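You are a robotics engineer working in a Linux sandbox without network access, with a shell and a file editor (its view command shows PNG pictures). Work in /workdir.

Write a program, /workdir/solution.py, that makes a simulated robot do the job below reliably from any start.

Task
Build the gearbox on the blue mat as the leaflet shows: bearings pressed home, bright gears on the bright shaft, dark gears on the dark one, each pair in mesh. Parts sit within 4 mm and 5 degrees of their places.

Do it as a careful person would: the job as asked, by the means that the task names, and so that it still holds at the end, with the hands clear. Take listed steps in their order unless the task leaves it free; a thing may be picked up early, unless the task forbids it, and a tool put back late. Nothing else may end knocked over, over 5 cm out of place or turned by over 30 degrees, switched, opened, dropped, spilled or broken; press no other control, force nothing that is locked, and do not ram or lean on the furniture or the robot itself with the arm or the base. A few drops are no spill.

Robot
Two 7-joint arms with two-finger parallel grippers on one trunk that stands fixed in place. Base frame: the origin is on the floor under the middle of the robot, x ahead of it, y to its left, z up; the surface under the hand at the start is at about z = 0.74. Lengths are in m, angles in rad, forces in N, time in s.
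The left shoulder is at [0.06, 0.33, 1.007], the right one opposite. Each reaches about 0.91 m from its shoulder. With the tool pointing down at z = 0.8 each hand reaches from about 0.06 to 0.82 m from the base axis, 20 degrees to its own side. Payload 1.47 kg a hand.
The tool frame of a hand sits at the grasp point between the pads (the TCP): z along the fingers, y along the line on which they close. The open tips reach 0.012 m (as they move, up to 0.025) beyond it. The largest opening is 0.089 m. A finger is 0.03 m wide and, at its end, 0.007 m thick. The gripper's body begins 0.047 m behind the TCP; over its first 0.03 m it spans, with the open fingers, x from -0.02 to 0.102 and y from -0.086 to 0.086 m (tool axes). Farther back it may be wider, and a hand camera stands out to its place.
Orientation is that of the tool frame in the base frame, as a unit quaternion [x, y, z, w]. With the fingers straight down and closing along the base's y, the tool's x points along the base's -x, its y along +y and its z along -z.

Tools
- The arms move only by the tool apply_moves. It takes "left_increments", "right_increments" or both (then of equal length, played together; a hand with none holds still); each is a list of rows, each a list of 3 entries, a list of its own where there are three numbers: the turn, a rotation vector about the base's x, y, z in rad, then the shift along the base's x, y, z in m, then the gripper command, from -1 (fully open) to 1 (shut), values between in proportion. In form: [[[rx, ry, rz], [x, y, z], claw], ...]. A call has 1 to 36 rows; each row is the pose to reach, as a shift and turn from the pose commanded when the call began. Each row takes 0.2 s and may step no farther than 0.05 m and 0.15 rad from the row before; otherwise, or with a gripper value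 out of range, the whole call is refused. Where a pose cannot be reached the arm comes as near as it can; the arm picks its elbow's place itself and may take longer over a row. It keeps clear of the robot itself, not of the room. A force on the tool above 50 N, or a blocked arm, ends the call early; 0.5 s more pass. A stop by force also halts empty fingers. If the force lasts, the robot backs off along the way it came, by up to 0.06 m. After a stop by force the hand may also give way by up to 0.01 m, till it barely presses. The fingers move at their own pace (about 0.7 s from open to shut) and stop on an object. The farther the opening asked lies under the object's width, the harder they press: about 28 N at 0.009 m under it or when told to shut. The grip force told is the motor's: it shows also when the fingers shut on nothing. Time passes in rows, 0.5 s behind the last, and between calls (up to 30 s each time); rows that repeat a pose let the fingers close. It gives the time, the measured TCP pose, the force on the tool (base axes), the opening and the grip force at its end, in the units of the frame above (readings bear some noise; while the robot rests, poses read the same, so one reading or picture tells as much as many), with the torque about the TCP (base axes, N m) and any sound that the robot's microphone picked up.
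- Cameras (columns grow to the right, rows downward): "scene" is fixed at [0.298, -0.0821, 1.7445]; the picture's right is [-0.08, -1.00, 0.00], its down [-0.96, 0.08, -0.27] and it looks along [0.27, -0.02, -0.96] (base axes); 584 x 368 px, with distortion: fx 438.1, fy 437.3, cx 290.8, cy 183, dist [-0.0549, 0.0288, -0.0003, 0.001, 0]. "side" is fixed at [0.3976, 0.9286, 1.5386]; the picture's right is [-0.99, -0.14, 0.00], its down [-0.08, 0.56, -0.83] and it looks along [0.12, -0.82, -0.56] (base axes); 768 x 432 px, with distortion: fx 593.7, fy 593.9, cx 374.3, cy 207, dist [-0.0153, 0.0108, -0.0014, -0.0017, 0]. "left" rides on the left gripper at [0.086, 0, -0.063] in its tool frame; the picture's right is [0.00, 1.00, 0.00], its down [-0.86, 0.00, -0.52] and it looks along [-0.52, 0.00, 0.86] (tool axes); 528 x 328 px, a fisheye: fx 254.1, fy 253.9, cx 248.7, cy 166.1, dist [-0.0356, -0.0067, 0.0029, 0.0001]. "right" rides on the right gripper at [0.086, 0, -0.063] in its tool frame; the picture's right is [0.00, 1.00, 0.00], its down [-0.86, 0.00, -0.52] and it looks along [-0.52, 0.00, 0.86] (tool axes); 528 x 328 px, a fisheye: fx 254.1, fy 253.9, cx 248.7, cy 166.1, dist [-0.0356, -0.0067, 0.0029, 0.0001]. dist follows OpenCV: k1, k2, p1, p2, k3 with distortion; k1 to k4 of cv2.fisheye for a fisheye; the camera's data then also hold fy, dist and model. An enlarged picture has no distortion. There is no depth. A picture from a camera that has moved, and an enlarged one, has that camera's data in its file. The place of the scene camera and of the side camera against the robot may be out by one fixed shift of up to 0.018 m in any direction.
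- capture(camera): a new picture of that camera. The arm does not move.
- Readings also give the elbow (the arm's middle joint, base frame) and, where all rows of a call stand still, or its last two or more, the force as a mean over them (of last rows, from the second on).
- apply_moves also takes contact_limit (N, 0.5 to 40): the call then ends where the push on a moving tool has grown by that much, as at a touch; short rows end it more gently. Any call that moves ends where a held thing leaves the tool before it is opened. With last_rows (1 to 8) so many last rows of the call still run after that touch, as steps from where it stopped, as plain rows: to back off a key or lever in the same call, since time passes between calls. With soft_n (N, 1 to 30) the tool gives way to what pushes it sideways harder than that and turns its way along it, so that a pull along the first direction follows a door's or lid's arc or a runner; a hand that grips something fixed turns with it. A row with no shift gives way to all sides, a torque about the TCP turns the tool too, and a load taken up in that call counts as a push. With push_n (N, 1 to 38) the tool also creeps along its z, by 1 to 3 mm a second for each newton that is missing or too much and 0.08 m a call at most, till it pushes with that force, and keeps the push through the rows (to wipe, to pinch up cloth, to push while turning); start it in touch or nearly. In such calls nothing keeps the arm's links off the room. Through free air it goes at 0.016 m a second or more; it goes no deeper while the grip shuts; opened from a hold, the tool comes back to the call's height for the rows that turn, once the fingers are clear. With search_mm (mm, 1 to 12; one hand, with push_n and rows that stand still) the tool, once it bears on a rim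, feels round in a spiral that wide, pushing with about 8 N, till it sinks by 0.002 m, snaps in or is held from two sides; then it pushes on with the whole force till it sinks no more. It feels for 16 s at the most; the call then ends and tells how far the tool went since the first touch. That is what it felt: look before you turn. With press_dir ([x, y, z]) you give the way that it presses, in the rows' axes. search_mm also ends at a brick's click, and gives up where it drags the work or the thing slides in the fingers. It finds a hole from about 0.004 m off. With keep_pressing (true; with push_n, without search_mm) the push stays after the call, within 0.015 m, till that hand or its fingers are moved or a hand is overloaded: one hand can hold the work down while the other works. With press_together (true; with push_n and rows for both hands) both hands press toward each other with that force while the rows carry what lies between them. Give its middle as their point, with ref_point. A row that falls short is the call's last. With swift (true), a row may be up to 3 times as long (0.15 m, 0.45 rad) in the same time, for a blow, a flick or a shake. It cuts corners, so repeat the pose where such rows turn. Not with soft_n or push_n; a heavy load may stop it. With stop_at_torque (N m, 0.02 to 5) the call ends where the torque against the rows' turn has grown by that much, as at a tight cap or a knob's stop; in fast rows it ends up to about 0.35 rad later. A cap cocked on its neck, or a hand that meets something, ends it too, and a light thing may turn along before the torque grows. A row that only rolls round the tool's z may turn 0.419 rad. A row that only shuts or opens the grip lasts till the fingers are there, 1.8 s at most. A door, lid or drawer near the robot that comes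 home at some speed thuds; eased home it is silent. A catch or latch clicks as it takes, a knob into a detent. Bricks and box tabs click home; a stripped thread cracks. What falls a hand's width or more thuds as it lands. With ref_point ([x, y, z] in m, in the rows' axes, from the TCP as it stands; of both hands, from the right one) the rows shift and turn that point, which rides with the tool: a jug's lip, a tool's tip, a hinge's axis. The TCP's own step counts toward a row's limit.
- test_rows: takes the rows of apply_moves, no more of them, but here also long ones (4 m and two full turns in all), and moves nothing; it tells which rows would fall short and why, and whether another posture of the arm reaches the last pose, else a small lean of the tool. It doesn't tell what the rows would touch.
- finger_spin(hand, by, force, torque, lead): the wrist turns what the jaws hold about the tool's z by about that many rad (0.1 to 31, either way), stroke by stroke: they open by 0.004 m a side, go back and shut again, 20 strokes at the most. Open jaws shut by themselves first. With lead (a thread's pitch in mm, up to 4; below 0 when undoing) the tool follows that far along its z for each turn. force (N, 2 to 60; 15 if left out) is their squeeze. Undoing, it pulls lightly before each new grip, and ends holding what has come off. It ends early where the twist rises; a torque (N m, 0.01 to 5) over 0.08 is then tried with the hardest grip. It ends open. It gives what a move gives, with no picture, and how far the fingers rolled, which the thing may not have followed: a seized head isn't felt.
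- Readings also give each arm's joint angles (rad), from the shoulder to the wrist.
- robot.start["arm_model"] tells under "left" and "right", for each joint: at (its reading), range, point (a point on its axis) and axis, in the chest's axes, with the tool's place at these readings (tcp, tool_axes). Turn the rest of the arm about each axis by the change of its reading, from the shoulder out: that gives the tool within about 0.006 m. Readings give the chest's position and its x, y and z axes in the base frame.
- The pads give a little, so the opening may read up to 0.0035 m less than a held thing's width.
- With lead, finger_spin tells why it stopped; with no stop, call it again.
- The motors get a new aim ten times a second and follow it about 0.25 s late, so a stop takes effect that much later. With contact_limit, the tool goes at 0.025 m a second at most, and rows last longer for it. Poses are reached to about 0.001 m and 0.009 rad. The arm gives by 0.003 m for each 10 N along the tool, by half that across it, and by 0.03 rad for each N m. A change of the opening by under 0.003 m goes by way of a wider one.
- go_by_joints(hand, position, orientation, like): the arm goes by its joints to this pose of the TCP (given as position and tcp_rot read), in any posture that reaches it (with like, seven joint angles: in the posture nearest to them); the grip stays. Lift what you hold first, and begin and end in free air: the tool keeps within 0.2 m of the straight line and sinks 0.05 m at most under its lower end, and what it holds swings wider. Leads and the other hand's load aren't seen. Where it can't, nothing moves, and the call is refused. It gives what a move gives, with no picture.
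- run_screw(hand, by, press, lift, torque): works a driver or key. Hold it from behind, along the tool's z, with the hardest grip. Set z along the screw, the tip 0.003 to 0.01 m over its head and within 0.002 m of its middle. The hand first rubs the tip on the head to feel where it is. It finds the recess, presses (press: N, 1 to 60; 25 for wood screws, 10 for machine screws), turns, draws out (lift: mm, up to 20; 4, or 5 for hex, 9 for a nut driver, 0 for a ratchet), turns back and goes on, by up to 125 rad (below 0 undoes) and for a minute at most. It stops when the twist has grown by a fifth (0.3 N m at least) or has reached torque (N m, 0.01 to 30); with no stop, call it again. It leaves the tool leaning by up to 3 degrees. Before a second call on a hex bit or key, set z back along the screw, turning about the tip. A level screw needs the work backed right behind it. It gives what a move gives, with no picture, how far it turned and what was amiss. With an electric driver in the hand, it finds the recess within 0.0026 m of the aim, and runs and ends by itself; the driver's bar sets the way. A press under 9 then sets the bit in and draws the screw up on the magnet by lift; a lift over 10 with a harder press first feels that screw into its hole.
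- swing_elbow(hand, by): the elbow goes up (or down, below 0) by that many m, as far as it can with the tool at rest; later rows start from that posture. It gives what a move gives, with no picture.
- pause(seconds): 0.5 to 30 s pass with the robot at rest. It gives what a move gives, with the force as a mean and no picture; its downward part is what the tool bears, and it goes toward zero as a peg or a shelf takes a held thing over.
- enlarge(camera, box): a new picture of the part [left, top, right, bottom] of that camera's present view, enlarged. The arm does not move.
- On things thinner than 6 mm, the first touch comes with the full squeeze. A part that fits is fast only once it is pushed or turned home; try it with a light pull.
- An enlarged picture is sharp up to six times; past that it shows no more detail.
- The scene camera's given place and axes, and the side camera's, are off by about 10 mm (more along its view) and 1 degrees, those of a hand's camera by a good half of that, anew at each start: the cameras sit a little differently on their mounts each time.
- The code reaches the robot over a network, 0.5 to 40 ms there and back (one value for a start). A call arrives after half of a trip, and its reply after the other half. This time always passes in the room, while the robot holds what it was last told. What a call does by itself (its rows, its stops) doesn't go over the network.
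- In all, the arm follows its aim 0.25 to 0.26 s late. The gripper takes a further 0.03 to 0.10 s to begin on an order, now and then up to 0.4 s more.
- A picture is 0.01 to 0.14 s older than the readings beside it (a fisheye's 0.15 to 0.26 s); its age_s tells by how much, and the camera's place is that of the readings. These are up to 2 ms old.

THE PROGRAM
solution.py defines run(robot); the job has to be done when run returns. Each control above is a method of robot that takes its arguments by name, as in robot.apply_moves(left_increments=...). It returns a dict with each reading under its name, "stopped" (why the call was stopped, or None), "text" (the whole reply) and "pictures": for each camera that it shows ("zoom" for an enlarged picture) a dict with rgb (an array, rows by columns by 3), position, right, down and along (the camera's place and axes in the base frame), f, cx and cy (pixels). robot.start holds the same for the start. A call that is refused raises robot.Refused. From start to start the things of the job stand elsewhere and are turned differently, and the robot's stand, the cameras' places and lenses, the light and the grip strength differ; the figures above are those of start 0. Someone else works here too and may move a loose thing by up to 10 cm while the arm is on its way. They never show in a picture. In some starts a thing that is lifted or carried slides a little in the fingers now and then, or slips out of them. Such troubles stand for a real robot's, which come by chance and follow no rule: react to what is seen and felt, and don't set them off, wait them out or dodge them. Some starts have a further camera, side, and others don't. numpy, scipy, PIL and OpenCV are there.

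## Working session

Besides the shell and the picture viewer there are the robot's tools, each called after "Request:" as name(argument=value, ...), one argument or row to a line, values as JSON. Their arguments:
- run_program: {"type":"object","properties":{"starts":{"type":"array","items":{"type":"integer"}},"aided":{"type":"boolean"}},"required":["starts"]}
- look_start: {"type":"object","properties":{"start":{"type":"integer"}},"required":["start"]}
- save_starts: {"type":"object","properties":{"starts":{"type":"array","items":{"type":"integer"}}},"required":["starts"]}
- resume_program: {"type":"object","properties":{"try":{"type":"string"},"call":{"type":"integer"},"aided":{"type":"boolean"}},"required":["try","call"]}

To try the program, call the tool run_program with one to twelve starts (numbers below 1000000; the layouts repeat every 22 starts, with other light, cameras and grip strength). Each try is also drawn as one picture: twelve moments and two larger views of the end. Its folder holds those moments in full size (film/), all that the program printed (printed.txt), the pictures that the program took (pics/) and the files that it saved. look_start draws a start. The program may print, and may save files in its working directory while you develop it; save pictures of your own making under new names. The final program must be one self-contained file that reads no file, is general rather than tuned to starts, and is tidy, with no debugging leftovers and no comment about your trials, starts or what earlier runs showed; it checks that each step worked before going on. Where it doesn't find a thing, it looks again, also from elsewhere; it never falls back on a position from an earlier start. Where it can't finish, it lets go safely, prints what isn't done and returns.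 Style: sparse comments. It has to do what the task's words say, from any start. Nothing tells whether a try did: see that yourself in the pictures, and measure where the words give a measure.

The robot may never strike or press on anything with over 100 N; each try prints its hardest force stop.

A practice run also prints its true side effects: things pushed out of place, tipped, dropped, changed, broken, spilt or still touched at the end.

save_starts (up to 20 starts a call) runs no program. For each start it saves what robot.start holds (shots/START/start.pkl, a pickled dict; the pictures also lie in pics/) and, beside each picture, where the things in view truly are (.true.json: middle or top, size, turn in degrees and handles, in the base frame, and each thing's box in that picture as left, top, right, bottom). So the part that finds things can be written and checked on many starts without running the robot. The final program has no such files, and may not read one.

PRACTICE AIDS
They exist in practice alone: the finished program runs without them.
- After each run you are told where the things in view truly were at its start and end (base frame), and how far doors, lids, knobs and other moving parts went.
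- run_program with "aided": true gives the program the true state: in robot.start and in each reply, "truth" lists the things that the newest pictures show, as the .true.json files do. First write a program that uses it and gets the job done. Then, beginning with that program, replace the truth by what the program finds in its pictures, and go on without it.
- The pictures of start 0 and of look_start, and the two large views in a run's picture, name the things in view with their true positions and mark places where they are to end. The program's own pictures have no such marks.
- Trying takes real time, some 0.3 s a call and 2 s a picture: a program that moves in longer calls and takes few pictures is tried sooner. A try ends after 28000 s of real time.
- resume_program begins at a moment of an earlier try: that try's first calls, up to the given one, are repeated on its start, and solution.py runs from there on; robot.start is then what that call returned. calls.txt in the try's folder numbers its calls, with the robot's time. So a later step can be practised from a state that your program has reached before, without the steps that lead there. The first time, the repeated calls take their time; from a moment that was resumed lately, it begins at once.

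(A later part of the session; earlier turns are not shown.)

```bash
cd /workdir && wc -l src/*.py && cat build.py && cat src/job.py
```

```text
   255 src/arm.py
   131 src/bench.py
   141 src/case.py
    15 src/head.py
   384 src/job.py
    99 src/kin.py
   172 src/parts.py
   175 src/picture.py
   247 src/plan.py
   234 src/scout.py
   382 src/sight.py
    44 src/util.py
  2279 total
import sys,re
parts=[open(f'/workdir/src/{f}.py').read().strip('\n') for f in ('head','util','kin','picture','case','parts','bench','sight','arm','plan','scout','job')]
s=parts[0]+'\n'+parts[1]+'\n\n\n'+'\n\n\n'.join(parts[2:])+'\n'
if 'final' in sys.argv: s=''.join(l for l in s.splitlines(True) if not l.lstrip().startswith('trace('))
else: s+='\n\n'+open('/workdir/hooks.py').read()+(open(sys.argv[1]).read() if sys.argv[1:] else '')
compile(s,'solution.py','exec'); open('/workdir/solution.py','w').write(s); print(len(s.splitlines()),'lines')
@dataclass(frozen=True)
class Step:
    """One part's place in mm: its foot when home, where it enters, and how far it may sink by itself."""
    kind: Kind
    place: tuple
    foot: float
    mouth: float
    drop: float


def gear_pair(level):
    return [Step(BRIGHT_GEARS[level], BRIGHT_SEAT, 45 + 12 * level, 124, 9), Step(DARK_GEARS[level], DARK_SEAT, 45 + 12 * level, 114, 9)]


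STEPS = [Step(BEARING, BRIGHT_SEAT, 32, 38, 7.5), Step(BEARING, DARK_SEAT, 32, 38, 7.5),
         Step(BRIGHT_SHAFT, BRIGHT_SEAT, 22, 42, 3), Step(DARK_SHAFT, DARK_SEAT, 22, 42, 3), Step(SPINDLE, SPINDLE_HOLE, 22, 38, 6),
         *gear_pair(0), Step(PINION, SPINDLE_HOLE, 45, 84, 9), *gear_pair(1), *gear_pair(2), *gear_pair(3),
         Step(COLLAR, BRIGHT_SEAT, 93, 124, 6), Step(COLLAR, DARK_SEAT, 93, 114, 6), Step(DRUM, DRUM_HOLE, 22, 38, 6),
         *(Step(DOWEL, hole, 45, RIM, 4.5) for hole in DOWEL_HOLES)]
PECKS = ((0, 0), (0, 0), (1, 0), (-1, 0), (0, 0.5), (0, -0.5), (1, 0.5), (-1, -0.5), (2, 0), (-2, 0), (0, 0), (1, -0.5), (-1, 0.5), (0, 1), (0, -1), (3, 0), (-3, 0))


def between_pads(part):
    """A part in the tool frame, centred and squared as the fingers hold it."""
    part = replace(part, foot=part.foot * [1, 0, 1], axis=unit(part.axis * [1, 0, 1]))
    return part.flipped() if part.axis[2] > 0 and not part.kind.long else part


class Job(Scout):
    def __init__(self, robot):
        super().__init__(robot)
        self.todo = list(STEPS)
        self.let_go = None  # where the last part left the fingers

    def home(self, step):
        return Part(step.kind, self.bench.case.spot(step.place, step.foot), UP)

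    # ---- choosing how to move a part

    def relay(self, part, best=None):
        """The better of best and the plans that put the part down where it can be taken well."""
        rests = [(cost, rest) for cost, rest in self.bench.rests(part)
                 if norm(rest.centre - part.centre) > 0.02 or norm(rest.axis - part.axis) > 0.5]
        for arm, penalty in ((self.right, 2.0), (self.left, 3.0)):
            plan = plan_move(arm, part, rests, 0.003, (best.cost if best else 14.0) - penalty, self.failed_at(part))
            best = replace(plan, cost=plan.cost + penalty) if plan else best
        return best

    def plan(self, part, step):
        """Straight to its place if that can be done well, else by way of a rest; else a neighbour out of the way."""
        best = self.relay(part, plan_move(self.right, part, [(0, self.home(step))], step.drop * MM, 8.0, self.failed_at(part)))
        for other in sorted(self.bench.loose, key=lambda each: each.gap(part.skin()).min()):
            if best is None and other is not part and other.sure and other.gap(part.skin()).min() < 0.04:
                best = self.relay(other)
        return best

    # ---- taking and carrying

    def load_look(self, arm, guess, picture=None, freedom=1.0):
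        """The held part as the hand's camera shows it, in the tool frame."""
        kind = guess.kind
        picture = picture or arm.picture(guess.carried(*arm.pose()).centre, 0.01 + max(0.0005 * kind.height, 0.001 * kind.radius))
        position, rotation = picture.tool()
        fit = fit_shape(self.bench, guess.carried(position, rotation), [picture], freedom * ways_in_fingers(rotation), span=0.003 * freedom, close=True)
        return (replace(fit.relative(position, rotation), sights=fit.sights) if fit else replace(guess, sights=((0, picture.eye),))), picture

    def approach(self, arm, stroke, part):
        """Brings the hand over a part; gives how far the part is then seen from where it was thought to be."""
        self.use(arm).set_opening(stroke.opening)
        self.examined, self.recent = None, []
        arm.hover(stroke)
        picture = arm.picture(part.centre, 0.03 + 0.0005 * part.kind.height)
        flat, tall = part.upright and not part.kind.long, part.upright and part.kind.long
        found = fit_shape(self.bench, part.moved(np.median(self.bench.lifts) * UP), [picture], ways_on_table(part), part, 0.004 * flat)
        trace("hover", found, found and (found.centre - part.centre) * 1e3)
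        if found and found.score < (0.25 if part.upright else 0.1):
            self.failures.append((part, stroke.rotation))
            self.lose(part)
            raise Trouble("it is not where it was seen")
        return (found.centre - part.centre) * ([0.5, 0.5, 1] if tall else 1) if found and found.score > 0.25 else np.zeros(3)

    def drag(self, part):
        """Draws a part that can't be taken where it is into the open, with the finger tips on top of it."""
        for arm in (self.right, self.left):
            if plan := plan_drag(arm, part, tried_at(self.drags, part)[:-1] + self.failed_at(part)):
                break
        else:
            self.failures += [(part, np.zeros((3, 3)))] * 2
            raise Trouble("there is no room to take hold of it")
        stroke, shift = plan
        down = stroke.position + self.approach(arm, stroke, part) - arm.pose()[0]
        self.drags.append((part, stroke.rotation))
        if not arm.slide(at_height(down, 0), (down[2] + 0.004) * UP, (-0.008 * UP, 0.001), contact_limit=2):
            self.failures.append((part, stroke.rotation))
            self.lose(part)
        elif arm.pose()[0][2] < stroke.position[2] + (0.002 if part.upright else 0.008):
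            arm.slide((-0.0017 * UP, 0.001), (shift, 0.0015), contact_limit=12)
            self.bench.loose[self.bench.loose.index(part)] = stroke.target
        else:
            self.failures.append((part, stroke.rotation))
        trace("dragged", stroke, shift * 1e3, (arm.read("position") - stroke.position) * 1e3, arm.read("ft_force"))
        arm.back_to_hover((0.004 * UP, 0.001))

    def pick(self, plan):
        arm, stroke, part = plan.arm, plan.pick, plan.part
        moved = self.approach(arm, stroke, part)
        shift = stroke.position + moved - arm.pose()[0]
        trace("joints", arm.read("joint angles") - stroke.joints, arm.kinematics.slid(arm.read("joint angles")[None], shift)[0])
        if arm.slide(at_height(shift, 0), shift[2] * UP, contact_limit=6) and arm.pose()[0][2] > stroke.position[2] + 0.0025:
            self.failures.append((part, stroke.rotation))
            raise Trouble("the fingers met something on the way down")
        arm.make_good()
        arm.set_opening(max(plan.width - 0.01, 0))
        width = float(arm.read("grip_width"))
        trace("gripped", width * 1e3, plan.width * 1e3, arm.read("ft_force"), arm.read("joint angles"))
        if not -0.0035 < width - plan.width < 0.002:
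            arm.set_opening(stroke.opening)
            self.failures.append((part, stroke.rotation))
            raise Trouble("the fingers did not close on it")
        self.bench.loose.remove(part)
        arm.held, arm.width = stroke.held, plan.width
        arm.held_look, picture = self.load_look(arm, stroke.held)
        arm.held = between_pads(stroke.target.moved(moved).relative(*picture.tool()))
        trace("held", (arm.held.centre - stroke.held.centre) * 1e3, "look", arm.held_look.score, (arm.held_look.centre - arm.held.centre) * 1e3, math.degrees(pitch_of(arm.held_look) - pitch_of(arm.held)))
        if arm.back_to_hover((0.002 * UP, 0.002), (plan.way_out, 0.004), (0.004 * UP, 0.002)):
            raise Trouble("it slipped in the fingers")

    def check_load(self, arm):
        """Corrects how the part sits in the fingers, by what has changed since it was gripped."""
        if not arm.pinches():
            raise Trouble("it slipped out of the fingers")
        before = arm.held_look
        now, picture = self.load_look(arm, before)
        same = self.load_look(arm, before, picture, 0)[0]
        trace("load", before.score, same.score, now.score, (now.centre - before.centre) * 1e3, math.degrees(pitch_of(now) - pitch_of(before)))
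        if same.score > max(0.7 * before.score, now.score - 0.08, 0.3):
            return
        if now.score < max(0.9 * before.score, 0.4):
            rough = slipped_pose(self.bench, before.carried(*arm.pose()), arm.picture())
            other = rough and self.load_look(arm, rough.relative(*arm.pose()))[0]
            trace("slipped", rough, other and other.score, other and (other.centre - before.centre) * 1e3, other and math.degrees(pitch_of(other) - pitch_of(before)))
            now = other if other and other.score > now.score + 0.05 else now
        if now.score > max(same.score + 0.08, 0.25):
            slight = norm(now.axis - before.axis) < 0.15
            arm.held = between_pads(arm.held.moved(now.centre - before.centre, np.cross(before.axis, now.axis)) if slight else now)
            arm.held_look = now

    def ground_load(self, arm, level):
        """Corrects how a short part sits in the fingers while it stands on a level; that tells how far it is from the camera."""
        look, picture = self.load_look(arm, arm.held_look)
        seen = look.carried(*picture.tool())
        ray = seen.centre - picture.eye
        sink = level - seen.skin()[:, 2].min()
        if look.score > 0.3 and abs(sink) < 0.005:
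            arm.held_look = replace(seen.moved(ray * sink / ray[2]).relative(*picture.tool()), sights=look.sights)
            trace("grounded", look.score, sink * 1e3, (arm.held_look.foot - arm.held.foot) * 1e3, math.degrees(pitch_of(look) - pitch_of(arm.held)))
            arm.held = between_pads(arm.held_look)

    def bring(self, arm, stroke, targets, most_drop):
        """Carries the part to above one of the targets, anew whenever it has shifted in the fingers."""
        for _ in range(4):
            if stroke is None or arm.held.differs(stroke.held):
                stroke = plan_place(arm, arm.held, arm.width, targets, most_drop, near=arm.rotation)
                trace("replanned", stroke, stroke and stroke.target)
                if stroke is None:
                    raise Trouble("it sits badly in the fingers")
            arm.hover(stroke)
            self.check_load(arm)
            if not arm.held.differs(stroke.held):
                return stroke
        raise Trouble("it does not stay put in the fingers")

    def lower(self, arm, goal, mouth, force):
        """Lowers the held part's foot to goal, slowly where it enters; gives how far it stopped short."""
        shift = goal - arm.load().foot
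        free = float(np.clip(arm.load().foot[2] - mouth - 0.002, 0, max(-shift[2], 0)))
        slow = min(0.005, -shift[2] - free)
        arm.slide(at_height(shift, 0), -free * UP, (-slow * UP, 0.001), (shift[2] + free + slow) * UP, contact_limit=force)
        trace("lowered", bool(arm.reply["stopped"]), (arm.load().foot[2] - goal[2]) * 1e3, arm.read("ft_force") @ arm.rotation, (arm.read("position") - arm.pose()[0]) * 1e3)
        if not arm.pinches():
            raise Trouble("it slipped out of the fingers")
        return arm.load().foot[2] - goal[2]

    def release(self, arm):
        self.let_go = arm.load()
        arm.set_opening(arm.width + RELEASE)
        arm.held = None
        arm.back_to_hover((0.004 * UP, 0.002))

    def put_down(self, arm, stroke=None):
        rests = self.bench.rests(arm.load())
        rest = self.bring(arm, stroke, rests, 0.003 if stroke else 0.009).target
        self.lower(arm, rest.foot - 0.002 * UP, rest.foot[2] + 0.002, 3)
        self.release(arm)
        if rest.upright or not rest.kind.slender:
            rest = Part(rest.kind, at_height(rest.centre, self.bench.case.pose[2]), UP)
        self.bench.loose.append(replace(rest, sights=((0.5, rest.foot + UP),) * 2))

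    def put_down_here(self, arm):
        """The last resort: lowers the load straight down till it bears on something."""
        arm.hover_height = arm.position[2]
        arm.slide((TABLE - 0.003 - arm.load().skin()[:, 2].min()) * UP, contact_limit=3)
        self.release(arm)
        self.lose(self.let_go)

    # ---- fitting

    def insert(self, arm, stroke, step):
        """Lowers the held part into its place; where it lands on the edge, looks again and tries a little to the side."""
        home, mouth = self.home(step), self.bench.case.spot(step.place, step.mouth)[2]
        stride = 0.0007 if step.kind is DOWEL else 0.0013 if step.kind.slender else 0.002
        offset, closing = None, arm.rotation[:, 1]
        arm.slide(min(mouth + 0.01 - arm.load().foot[2], 0) * UP, contact_limit=5)
        for ahead, aside in PECKS:
            picture = arm.picture(at_height(home.foot, max(mouth, home.foot[2] + 0.02)), 0.085)
            offset = case_offset(self.bench, picture, home.foot, arm.load(), offset)
            aim = stride * ahead * np.cross(closing, UP) + (stride * aside - arm.held_look.centre[1]) * closing
            goal = home.foot + offset + aim + (stroke.drop or -0.0007) * UP
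            edge = mouth + offset[2]
            short = self.lower(arm, goal, edge, 3 if step.kind is DOWEL else 5)
            if short > 0.0025 and arm.load().foot[2] < edge - 0.002:
                if step.kind.teeth and short < 0.011:
                    self.twist(arm)
                short = self.lower(arm, at_height(arm.load().foot, goal[2]), math.inf, 8)
            if short < 0.0025 or arm.load().foot[2] < edge - 0.007:
                return True
            if step.kind is DOWEL:
                self.check_load(arm)
                self.ground_load(arm, edge)
                trace("landed", (arm.held_look.carried(*arm.pose()).foot - home.foot - offset) @ arm.rotation * 1e3, "aim", (aim + arm.held_look.centre[1] * closing) @ arm.rotation * 1e3)
            arm.slide(max(edge + 0.002 - arm.load().foot[2], 0.002) * UP)
            self.check_load(arm)
            if norm(arm.held.axis - stroke.held.axis) > 0.04:
                break
        arm.back_to_hover()
        return False

    def twist(self, arm):
        """Turns a gear to and fro on its shaft, so that its teeth find their way between those of its mate."""
        swing = 0.5 * math.pi / arm.held.kind.teeth
        turns = [angle * swing * UP for angle in (0.5, 1, 0.5, 0, -0.5, -1, -0.5, 0)]
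        arm.send([(turn, -0.0003 * row * UP) for row, turn in enumerate(turns, 1)], ref_point=(arm.load().foot - arm.pose()[0]).tolist())
        trace("twisted", arm.read("ft_force"))

    def press(self, part):
        """Presses a part down with the finger tips, astride the shaft if it is on one."""
        arm, top = self.use(self.right), part.at(part.kind.height)
        opening = 0.017 if part.kind.teeth or part.kind is COLLAR else 0.0
        tips = Part(DOWEL, np.array([0, 0, tip_length(opening) + 0.002]), -UP)
        stroke = plan_place(arm, tips, opening, [(0, Part(DOWEL, top, UP))], 0, near=arm.rotation)
        if stroke is None:
            raise Trouble("there is no room to press")
        arm.set_opening(opening)
        arm.hover(stroke)
        shift = stroke.position + case_offset(self.bench, arm.picture(top, 0.085), top) - arm.pose()[0]
        if not arm.slide(at_height(shift, 0), (shift[2] + 0.004) * UP, contact_limit=8):
            arm.slide((-(0.014 if opening == 0 else 0.02) * UP, 0.002), contact_limit=14)
        trace("pressed", (arm.read("position")[2] - stroke.position[2]) * 1e3, arm.read("ft_force"), arm.heard)
        arm.back_to_hover()

    def seated_part(self, step):
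        """The step's part as seen at or over its place, from where the hand is or else from other sides; or None."""
        home, eyes, most = self.home(step), [], (step.mouth - step.foot + 1) * MM
        top = home.at(step.kind.height)
        for view in range(not self.right.hover_height, 4):
            picture = self.look(top, 0.09, 0.2, eyes) if view else self.right.picture(top, 0.085)
            if picture:
                eyes.append(picture.eye)
                if part := seen_above(self.bench, home, picture, most):
                    self.earlier = self.earlier[:5] + self.earlier[5:][-2:] + [picture]
                    return part
        return None

    def seat(self, step):
        """Makes sure that a part which has been let go sits at its place, pressing it where needed."""
        home, snaps = self.home(step), self.right.heard.count("snap")
        for presses in range(4):
            part = self.seated_part(step)
            if part is None:
                self.lose(home)
                raise Trouble("it is not at its place")
            high = part.foot[2] - home.foot[2]
            if high < 0.0025 and (step.kind is not BEARING or self.right.heard.count("snap") > snaps or (presses > 1 and high < 0.001)):
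                return
            if presses < 3:
                self.press(part)
        self.bench.loose.append(replace(part, sights=((0.6, part.foot + UP),) * 2))
        raise Trouble("it does not sit down")

    def secure_bearings(self):
        """Presses the bearings home again, through their shafts, if one has been heard to come loose."""
        for _ in range(2):
            heard = self.right.heard + self.left.heard
            bearings = [part for part in self.bench.fitted if part.kind is BEARING]
            if "pop" in heard and heard.count("snap") - heard.count("pop") < len(bearings):
                for bearing in bearings:
                    stack = [part for part in self.bench.fitted if norm((part.foot - bearing.foot)[:2]) < 0.001]
                    self.press(max(stack, key=lambda part: part.kind.height))

    def attempt(self, step):
        """Moves the step's part once: to its place (True), or to where it can be taken better."""
        home, let_go, self.let_go = self.home(step), self.let_go, None
        if let_go is None or let_go.kind != step.kind or norm((let_go.centre - home.centre)[:2]) > 0.015:
            self.find_lost()
            part = self.fresh_part(step.kind, home.foot)
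            plan = self.plan(part, step)
            trace("plan", part, plan)
            if plan is None:
                self.drag(part)
                return False
            self.pick(plan)
            arm, stroke = plan.arm, plan.place
            if stroke.target.differs(home):
                self.put_down(arm, stroke)
                return False
            for retry in (True, False):
                stroke = self.bring(arm, stroke, [(0, home)], step.drop * MM)
                if self.insert(arm, stroke, step):
                    break
                if not retry:
                    raise Trouble("it would not go in")
            self.release(arm)
        self.let_go = None
        self.seat(step)
        return True

    def free_hands(self):
        """Brings the hands clear and empty after a trouble."""
        for arm in (self.right, self.left):
            for _ in range(4):
                try:
                    if arm.held is not None:
                        arm.slide(np.zeros(3))
                    if arm.held is not None and not arm.pinches():
                        self.let_go, arm.held = arm.load(), None
                        self.lose(self.let_go)
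                    if arm.back_to_hover():
                        continue
                    if arm.held is not None:
                        self.check_load(arm)
                        self.put_down(arm)
                    break
                except Trouble as trouble:
                    print(f"While putting a part down: {trouble}.")
            if arm.held is not None:
                self.put_down_here(arm)

    def fit(self, step):
        self.wanted = [each.kind for each in self.todo]
        self.searches_left = 3
        for _ in range(18):
            trace("STEP", step.kind.name, _)
            try:
                if self.attempt(step):
                    self.bench.fitted.append(self.home(step))
                    return
            except Trouble as trouble:
                print(f"The {step.kind.name}: {trouble}.")
                self.free_hands()
            if not self.searches_left:
                break
        raise Trouble(f"the {step.kind.name} could not be fitted")

    def build(self):
        self.survey()
        while self.todo:
            self.fit(self.todo[0])
            self.todo.pop(0)
            self.secure_bearings()


def run(robot):
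    job = Job(robot)
    try:
        job.build()
        print("The gearbox is built.")
    except (Trouble, robot.Refused) as trouble:
        print(f"Stopped: {trouble}. Not fitted: {', '.join(step.kind.name for step in job.todo) or 'nothing'}.")
    try:
        job.free_hands()
        job.park(job.right)
        job.park(job.left)
    except (Trouble, robot.Refused) as trouble:
        print(f"The hands could not be withdrawn: {trouble}.")
```

```bash
cd /workdir && cat src/head.py src/arm.py && cat tmp/x_peck.py && cat hooks.py src/hooks.py 2>/dev/null
```

```text
"""Builds the gearbox on the blue mat. Lengths are in m and angles in rad unless marked mm."""
import functools
import itertools
import math
import time
from dataclasses import dataclass, replace

import cv2
import numpy as np
from scipy import ndimage
from scipy.optimize import least_squares
from scipy.spatial.transform import Rotation

MM = 0.001
TABLE = 0.74
FULL_OPENING = 0.0888


def tip_length(opening):
    return np.interp(opening, [0, 0.015, 0.03, 0.045, 0.06, 0.075, 0.0888],
                     [0.0244, 0.0252, 0.0251, 0.0236, 0.0212, 0.0173, 0.0123])


@functools.lru_cache(maxsize=256)
def hand_balls(opening):
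    """The hand as balls (x, y, z, radius) in the tool frame."""
    gap, tip = opening / 2 / MM, tip_length(opening) / MM
    knuckle = np.interp(2 * gap, [0, 22, 45, 89], [52, 62, 71, 86])
    balls = []
    for y in (gap + 0.5, gap + 7):
        balls += [(x, y, tip, 0) for x in np.linspace(-13, 13, 7)]
        balls += [(x, y, tip - up, 0) for x in (-15, 15) for up in (2, 8, 16, 28, 40)]
    balls += [(x, gap + 12, tip - up, 0) for x in (-10, -3.5, 3.5, 10) for up in (8, 22)]
    balls += [(x, gap + 8 + s * (knuckle - gap - 18), -18 - s * 34, 10) for x in (-4, 4) for s in (0, 0.35, 0.7, 1)]
    balls += [(x, y, -53, 6) for x in (-15, -5, 5, 15) for y in (5, 15, 25, 36, 47)]
    balls += [(0, y, z, r) for y in (10, 32) for z, r in ((-78, 27), (-105, 31), (-132, 36))]
    balls += [(x, -y, z, r) for x, y, z, r in balls]
    balls += [(-38, 0, -92, 23), (-38, 0, -112, 23), (90, 0, -68, 20), (72, 0, -82, 11), (54, 0, -96, 11)]
    return np.array(balls) * MM


def placed(balls, positions, rotations):
    return positions[..., None, :] + balls[:, :3] @ np.swapaxes(rotations, -1, -2)


class Arm:
    """Moves one arm by dead reckoning from the commanded pose, and takes its pictures."""

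    def __init__(self, robot, side, bench):
        start = robot.start
        self.robot, self.side, self.bench = robot, side, bench
        self.kinematics = Kinematics(start["arm_model"][side], np.array(start["chest position"]), np.array(start["chest axes"]))
        self.camera = Camera()
        self.lens = start["pictures"][side]
        self.reply, self.heard = start, ""
        self.opening = FULL_OPENING
        self.held = self.held_look = None
        self.width = 0.0
        self.other = None
        self.calibrated = self.parked = False
        self.bias, self.skew = np.zeros(3), np.eye(3)
        self.moved_at = self.hover_height = 0.0
        self.adopt_reading()

    def read(self, name):
        return np.array(self.reply[f"{self.side}_{name}"])

    def pose(self):
        """The commanded pose, corrected by the last picture's own pose."""
        return self.position + self.bias, self.skew @ self.rotation

    def load(self):
        return self.held.carried(*self.pose())

    def pinches(self):
        return self.read("grip_width") > self.opening + 0.002

    def adopt_reading(self):
        self.position, self.rotation = self.read("position"), Rotation.from_quat(self.read("tcp_rot")).as_matrix()

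    def call(self, control, **arguments):
        reply = control(**arguments)
        self.heard += " ".join(line for line in reply["text"].splitlines() if line.startswith("heard"))
        return reply

    def act(self, control, **arguments):
        self.reply = self.call(control, **arguments)
        self.moved_at, self.parked = time.process_time(), False
        if self.reply["stopped"]:
            self.adopt_reading()
        return self.reply["stopped"]

    def send(self, poses, **options):
        claw = float(np.clip(1 - 2 * self.opening / FULL_OPENING, -1, 1))
        rows = [[list(map(float, turn)), list(map(float, shift)), claw] for turn, shift in poses]
        self.position, self.rotation = self.position + poses[-1][1], turn_of(poses[-1][0]) @ self.rotation
        return self.act(self.robot.apply_moves, **{f"{self.side}_increments": rows}, **options)

    def slide(self, *legs, **options):
        """Runs along legs, each a shift or a (shift, row length); gives why it was stopped, if so."""
        stops = [np.zeros(3)]
        for leg in legs:
            shift, step = leg if isinstance(leg, tuple) else (leg, 0.03)
            stops += list(np.linspace(stops[-1], stops[-1] + shift, max(1, math.ceil(norm(shift) / step)) + 1)[1:])
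        return self.send([(np.zeros(3), stop) for stop in stops[1:]], **options)

    def make_good(self):
        """Goes on by what the tool has fallen short, as it does at a long reach."""
        short = self.pose()[0] - self.read("position")
        if 0.003 < norm(short) < 0.01:
            trace("short", short * 1e3, self.read("joint angles"))
            self.bias = self.bias - short
            self.slide(short, contact_limit=6)

    def back_to_hover(self, *first_legs):
        rise = self.hover_height - self.position[2] - sum(leg[0][2] for leg in first_legs)
        return self.slide(*first_legs, rise * UP, contact_limit=20) if rise > 0.002 else None

    def set_opening(self, opening):
        if abs(opening - self.opening) > 1e-4:
            self.opening = opening
            self.slide(np.zeros(3))

    def balls(self):
        hand = hand_balls(round(max(self.opening, float(self.read("grip_width"))), 3))
        return hand if self.held is None else np.concatenate([hand, self.held.balls()])

    def body(self, joints, hand):
        positions, rotations, links = self.kinematics.forward(joints)
        return np.concatenate([links, placed(hand, positions, rotations)], 1), np.concatenate([LINK_RADII, hand[:, 3]])

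    def strain(self, joints):
        """A cost for links that come near to something and for a stretched elbow; endless where they touch."""
        clearance = (self.bench.gap(self.kinematics.forward(joints)[2]) - LINK_RADII).min(1)
        return np.where(clearance > 0.012, 25 * np.maximum(0.04 - clearance, 0) + 6 * np.maximum(0.95 - joints[:, 3], 0), np.inf)

    def postures(self, position, rotation, near=None, pull=0.15):
        """Joint angles for a pose that keep the links clear, the plainest first, and their costs."""
        joints, swings = self.kinematics.postures(position, rotation)
        if not len(joints):
            return joints, swings
        cost = abs(swings) + 0.3 * abs(joints[:, 2]) + np.maximum(abs(joints[:, 0]) - 1.7, 0) + self.strain(joints)
        if near is not None:
            cost = cost + pull * abs(joints - near).sum(1)
        order = np.argsort(cost)[:np.isfinite(cost).sum()]
        return joints[order], cost[order]

    def stroke(self, position, rotation, rise):
        """A posture at rise above a pose from which the tool can go straight down to it, and its cost."""
        high, costs = (values[:10] for values in self.postures(position + rise * UP, rotation))
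        if not len(high):
            return None, math.inf
        low = self.kinematics.slid(high, -rise * UP)
        sound = self.kinematics.allows(low) & (abs(low - high).max(1) < 0.15 + 4 * rise)
        costs = np.where(sound, costs + np.maximum(self.strain(low) - self.strain(high), 0), np.inf)
        return high[costs.argmin()], costs.min()

    def path_is_clear(self, begin, end, hand, other):
        share = np.linspace(0, 1, 12 + int(abs(end - begin).max() * 16))[:, None]
        joints = begin + share * (end - begin)
        path = self.kinematics.forward(joints)[0]
        if norm(path - path[0] - share * (path[-1] - path[0])).max() > 0.16 or path[:, 2].min() < path[[0, -1], 2].min() - 0.03:
            return False
        centres, radii = self.body(joints, hand)
        gaps = self.bench.gap(centres) - radii
        large = radii > 0.009
        apart = (norm(centres[:, large, None] - other[0]) - other[1]).min(2) - radii[large]
        return all((gap.min(0) > np.minimum(margin, np.minimum(gap[0], gap[-1]) - 0.003)).all()
                   for gap, margin in ((gaps, 0.012), (apart, 0.05))) and apart[-1].min() > 0.02 and gaps[-1].min() > 0

    def route(self, position, rotation, like=None):
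        """Postures to pass through on the way to a pose, or None. A load is carried no higher than it has to be."""
        here, hand = self.read("joint angles"), self.balls()
        centres, radii = self.other.body(self.other.read("joint angles")[None], self.other.balls())
        other = centres[0, radii > 0.009], radii[radii > 0.009]
        goals = (self.postures(position, rotation, here) if like is None else self.postures(position, rotation, like, 3))[0][:2]
        shoulder, climb = self.kinematics.points[0], position[2] - self.position[2]
        ways = [([share], (0, -share * climb)) for share in (0.8, 0.65, 0.5, 0.35) if self.held is not None and climb > 0.03] + [([], (0, 0))]
        ways += itertools.product(([0.5], [0], [1], [0, 1], [0, 0.5, 1]), ((0, 0.06), (0.05, 0.08), (0.03, 0.15), (0.15, 0.1), (0.25, 0.15)))
        for (shares, (pull, rise)), goal in itertools.product(ways, goals):
            route = [here]
            for share in shares:
                joints = here + share * (goal - here)
                via, turned = (value[0] for value in self.kinematics.forward(joints[None])[:2])
                inward = at_height(shoulder, via[2]) - via + [0, 0.3 if self.side == "right" else 0, 0]
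                route += list(self.postures(via + pull * unit(inward) + rise * UP, turned, joints, 1)[0][:1])
            route.append(goal)
            if len(route) > len(shares[:1]) + 1 and all(self.path_is_clear(a, b, hand, other) for a, b in zip(route, route[1:])):
                return route[1:]
        return None

    def go(self, joints, pose=None, halvings=3):
        position, rotation = pose or (value[0] for value in self.kinematics.forward(joints[None])[:2])
        try:
            stopped = self.act(self.robot.go_by_joints, hand=self.side, position=position.tolist(),
                               orientation=Rotation.from_matrix(rotation).as_quat().tolist(), like=joints.tolist())
        except self.robot.Refused as refusal:
            trace("refused", halvings, self.read("joint angles"), joints, refusal)
            if not halvings:
                raise Trouble(f"the {self.side} arm found no way") from refusal
            self.go((self.read("joint angles") + joints) / 2, None, halvings - 1)
            self.go(joints, (position, rotation), halvings - 1)
            return
        if stopped:
            raise Trouble(f"the {self.side} arm was stopped on its way: {stopped}")
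        self.position, self.rotation = position, rotation

    def eased(self, route):
        """The route in short stages, so that a load never moves fast."""
        stages = []
        for begin, end in zip([self.read("joint angles")] + route, route):
            length = norm(np.diff(self.kinematics.forward(np.linspace(begin, end, 6))[0], axis=0)).sum()
            stages += list(np.linspace(begin, end, 2 + int(max(length / 0.045, abs(end - begin).max() / 0.8)))[1:])
        return stages

    def follow(self, route, position, rotation):
        self.hover_height = 0.0
        for joints in (route if self.held is None else self.eased(route))[:-1]:
            self.go(joints)
        self.go(route[-1], (position, rotation))

    def travel(self, position, rotation, like=None):
        route = self.route(position, rotation, like)
        if route is None:
            raise Trouble(f"no clear way for the {self.side} arm")
        self.follow(route, position, rotation)

    def hover(self, stroke):
        self.travel(stroke.position + stroke.rise * UP, stroke.rotation, stroke.joints)
        self.hover_height = self.position[2]

    def picture(self, target=None, radius=None):
        """The whole view, or the part of it within radius of target, enlarged."""
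        time.sleep(max(0.0, 0.3 - (time.process_time() - self.moved_at)))
        self.moved_at = -math.inf
        if target is None:
            data = self.call(self.robot.capture, camera=self.side)["pictures"][self.side]
        else:
            right, down, along = CAMERA_AXES @ self.rotation.T
            lens = Picture(dict(self.lens, position=self.position + self.rotation @ CAMERA_PLACE, right=right, down=down, along=along), self.camera)
            half = np.clip(lens.focus[0] * math.atan(radius / norm(target - lens.eye)), 24, lens.size.min() / 2)
            middle = np.clip(lens.project(target), half, lens.size - half)
            box = np.round([*(middle - half), *(middle + half)]).tolist()
            data = self.call(self.robot.enlarge, camera=self.side, box=box)["pictures"]["zoom"]
        picture = Picture(data, self.camera, float(self.read("grip_width")))
        position, rotation = picture.tool()
        self.bias, self.skew = position - self.position, rotation @ self.rotation.T
        return picture

    def view(self, target, radius, distance, unlike=(), without=None, pitches=(0.0, -0.25, 0.25, 0.5)):
        """Takes the camera to a clear sight of target, away from the eyes in unlike; None if it can't."""
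        hand, yaws = self.balls(), around(16) + 0.2
        rotations = np.concatenate([hand_rotation(yaws, pitch) for pitch in pitches])
        rays = rotations @ [-0.276, 0, 0.961]
        eyes = target - distance * rays
        positions = eyes - rotations @ CAMERA_PLACE
        costs = 3 * (1 + rays[:, 2]) + norm(positions - self.position) + 0.1 * norm(rotations[..., 0] - self.rotation[:, 0])
        costs += sum(1.5 * np.exp(-(norm(unit(target - other) - rays) / 0.4) ** 2) for other in unlike)
        costs += 3 * self.bench.hidden(target + 0.007 * heading(around(4))[:, None], eyes, without).mean(0)
        clear = (self.bench.gap(placed(hand, positions, rotations)) - hand[:, 3]).min(1) > 0.02
        options = []
        for index in np.argsort(costs):
            if clear[index] and len(options) < 8:
                options += [(costs[index] + 0.5 * cost, index) for cost in self.postures(positions[index], rotations[index])[1][:1]]
        for _, index in sorted(options)[:4]:
            route = self.route(positions[index], rotations[index])
            if route:
                self.follow(route, positions[index], rotations[index])
                return self.picture(target, radius)
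        return None
STEPS[:]=STEPS[-2:]
PECKS=((0,0),)*4+PECKS[2:]
_ins=Job.insert; _rng=np.random.default_rng()
def _insert(s,arm,stroke,step):
    for k in range(5):
        trace('TRIAL',k)
        ok=_ins(s,arm,stroke,step)
        if not ok or k==4: return ok
        home=s.home(step); pic=arm.picture(at_height(home.foot,home.foot[2]+0.02),0.085); off=case_offset(s.bench,pic,home.foot,arm.load())
        look,pic=s.load_look(arm,arm.held_look); seen=look.carried(*pic.tool()); ray=seen.centre-pic.eye
        g=seen.moved(ray*(arm.held_look.carried(*pic.tool()).foot[2]-seen.foot[2])/ray[2])
        trace('INSIDE',(arm.held_look.carried(*arm.pose()).foot-home.foot-off)@arm.rotation*1e3,(g.foot-home.foot-off)@arm.rotation*1e3,look.score)
        arm.slide((0.012*UP,0.002),0.02*UP); d=_rng.normal(size=3)*0.005*[1,1,0]; arm.slide(d); s.check_load(arm)
        if norm(arm.held.axis-stroke.held.axis)>0.04: return False
        t=_rng.normal()*0.0012*unit(arm.held.centre-CAMERA_PLACE); arm.held=between_pads(arm.held.moved(t)); trace('perturbed',t*1e3)
Job.insert=_insert
import builtins, pickle, traceback
_log=open('log.txt','w'); _t0=time.time(); _S={'t':0,'n':0,'pics':0}
np.set_printoptions(precision=2,suppress=True,linewidth=250)
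def _short(g): return g.kind.name.replace('bright','b').replace('dark','d').replace(' gear','').replace(' ','')+('' if g.upright else '~')
def _fmt(a):
    if isinstance(a,Part): return f"{_short(a)}@{(a.centre*1e3).round(1)}"+('' if a.axis[2]>0.999 else f"ax{a.axis}")+(f" s{a.score:.2f}x{len(a.sights)}" if a.sights else '')
    if isinstance(a,Bench): return ' '.join(f"{_short(g)}({g.centre[0]*1e3:.0f},{g.centre[1]*1e3:.0f}){g.score:.2f}{'' if g.sure else '?'}" for g in a.loose)
    if isinstance(a,Stroke): return f"[c{a.cost:.1f} yaw{math.atan2(-a.rotation[1,0],-a.rotation[0,0])%6.283:.2f} p{math.asin(-a.rotation[2,0]):.2f} o{a.opening*1e3:.0f} d{a.drop*1e3:.1f}]"
    if isinstance(a,Plan): return f"{a.arm.side} c{a.cost:.1f} {_fmt(a.pick)} {_fmt(a.place)} held{(a.pick.held.foot*1e3).round()} p{pitch_of(a.pick.held):.2f} out{(a.way_out[:2]*1e3).round()} to {(a.place.target.foot*1e3).round()} t{math.acos(a.place.target.axis[2]):.2f}"
    if isinstance(a,(float,np.floating)): return f"{a:.2f}"
    return str(a).replace('\n',' | ')
def trace(*a): builtins.print(f"{_S['t']:.0f}s #{_S['n']} p{_S['pics']}",*map(_fmt,a),file=_log,flush=True)
def print(*a): trace('PRINT',*a); builtins.print(*a)
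class _Robot:
    def __init__(s,r): s._r=r; s.start=r.start; s.Refused=r.Refused
    def __getattr__(s,name):
        f=getattr(s._r,name)
        def g(**k):
            r=f(**k); _S['n']+=1; _S['t']=r.get('time',_S['t'])
            if name in('capture','enlarge'): _S['pics']+=1
            _S['truth']=r.get('truth')
            h=[l for l in r.get('text','').splitlines() if l.startswith('heard')]
            if h or (r.get('stopped') and 'contact_limit' not in k): trace('  >',name,(r.get('stopped') or '')[:110],h)
            return r
        return g
_pic=Arm.picture
def _picture(s,*a,**k):
    p=_pic(s,*a,**k); b=s.bench
    pickle.dump(dict(jpg=cv2.imencode('.png',p.rgb)[1],position=p.place,right=p.axes[0],down=p.axes[1],along=p.axes[2],f=p.focus[0],fy=p.focus[1],cx=p.centre[0]+.5,cy=p.centre[1]+.5,model='fisheye' if p.fisheye is not None else None,dist=p.fisheye,
      opening=p.opening,arm=s.side,mount=s.camera.mount,grey=s.camera.grey,frames=[f and f.pose for f in(b.case,b.mat,b.leaflet,b.rack)],loose=[(g.kind.name,g.foot,g.axis,g.sights) for g in b.loose],fitted=[(g.kind.name,g.foot,g.axis,()) for g in b.fitted],held=s.held and (s.held.kind.name,s.held.foot,s.held.axis,()),n=_S['n'],truth=_S.get('truth')),_pk); _pk.flush()
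    T=_S.get('truth'); T=T.get('things',T) if isinstance(T,dict) else T
    if T and s.held:
        try:
            c=s.load().centre; t=min(T,key=lambda t:norm(t['centre']-c))
            if 0.002<norm(t['centre']-c)<0.03: trace('  truth',t['name'],(t['centre']-c)@s.rotation*1e3,'tilt',t.get('tilt'))
        except Exception as e: trace('truth?',repr(e),str(T)[:300])
    return p
Arm.picture=_picture; _pk=open('pics.pkl','wb')
_run=run
def run(robot):
    try: _run(_Robot(robot))
    except Exception: trace('EXC',traceback.format_exc()); builtins.print(traceback.format_exc()[-600:])
    trace('END real',time.time()-_t0,'cpu',time.process_time(),'MB',__import__('resource').getrusage(0).ru_maxrss//1000)
def restore(robot,name,p,cls=None):
    """dev: a Job in the state of picture p of an earlier run"""
    f=open(f'/workdir/runs/{name}/pics.pkl','rb'); E=[pickle.load(f) for _ in range(p)]; e=E[-1]; K={k.name:k for k in KIT}
    st=pickle.load(open(f'/workdir/shots/{int(name.split("start")[1])%22}/start.pkl','rb'))
    r=_Robot(robot); r.start=dict(robot.start); r.start.setdefault('arm_model',st['arm_model'])
    for k in('chest position','chest axes'): r.start.setdefault(k,st[k])
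    r.start['pictures']={s:robot.capture(camera=s)['pictures'][s] for s in('left','right')}
    job=(cls or Job)(r); b=job.bench; mk=lambda t:Part(K[t[0]],t[1],t[2],t[3])
    b.case,b.mat,b.leaflet,b.rack=[Frame(x) for x in e['frames']]; b.loose=[mk(t) for t in e['loose']]; b.fitted=[mk(t) for t in e['fitted']]; b.surveyed=True
    for arm in(job.right,job.left):
        own=[x for x in E if x['arm']==arm.side]
        if own: arm.camera.mount,arm.camera.grey,arm.calibrated=own[-1]['mount'],own[-1]['grey'],True
        arm.opening=min(float(arm.read('grip_width')),FULL_OPENING)
    arm=getattr(job,e['arm'])
    if e['held']:
        arm.held=mk(e['held']); arm.width=2*arm.held.kind.holds[0][0]*MM; arm.opening=max(arm.width-0.01,0)
        arm.held_look=job.load_look(arm,arm.held)[0]
    job.todo=job.todo[len(b.fitted):]; job.wanted=[s.kind for s in job.todo]; job.left.parked=True
    return job
```

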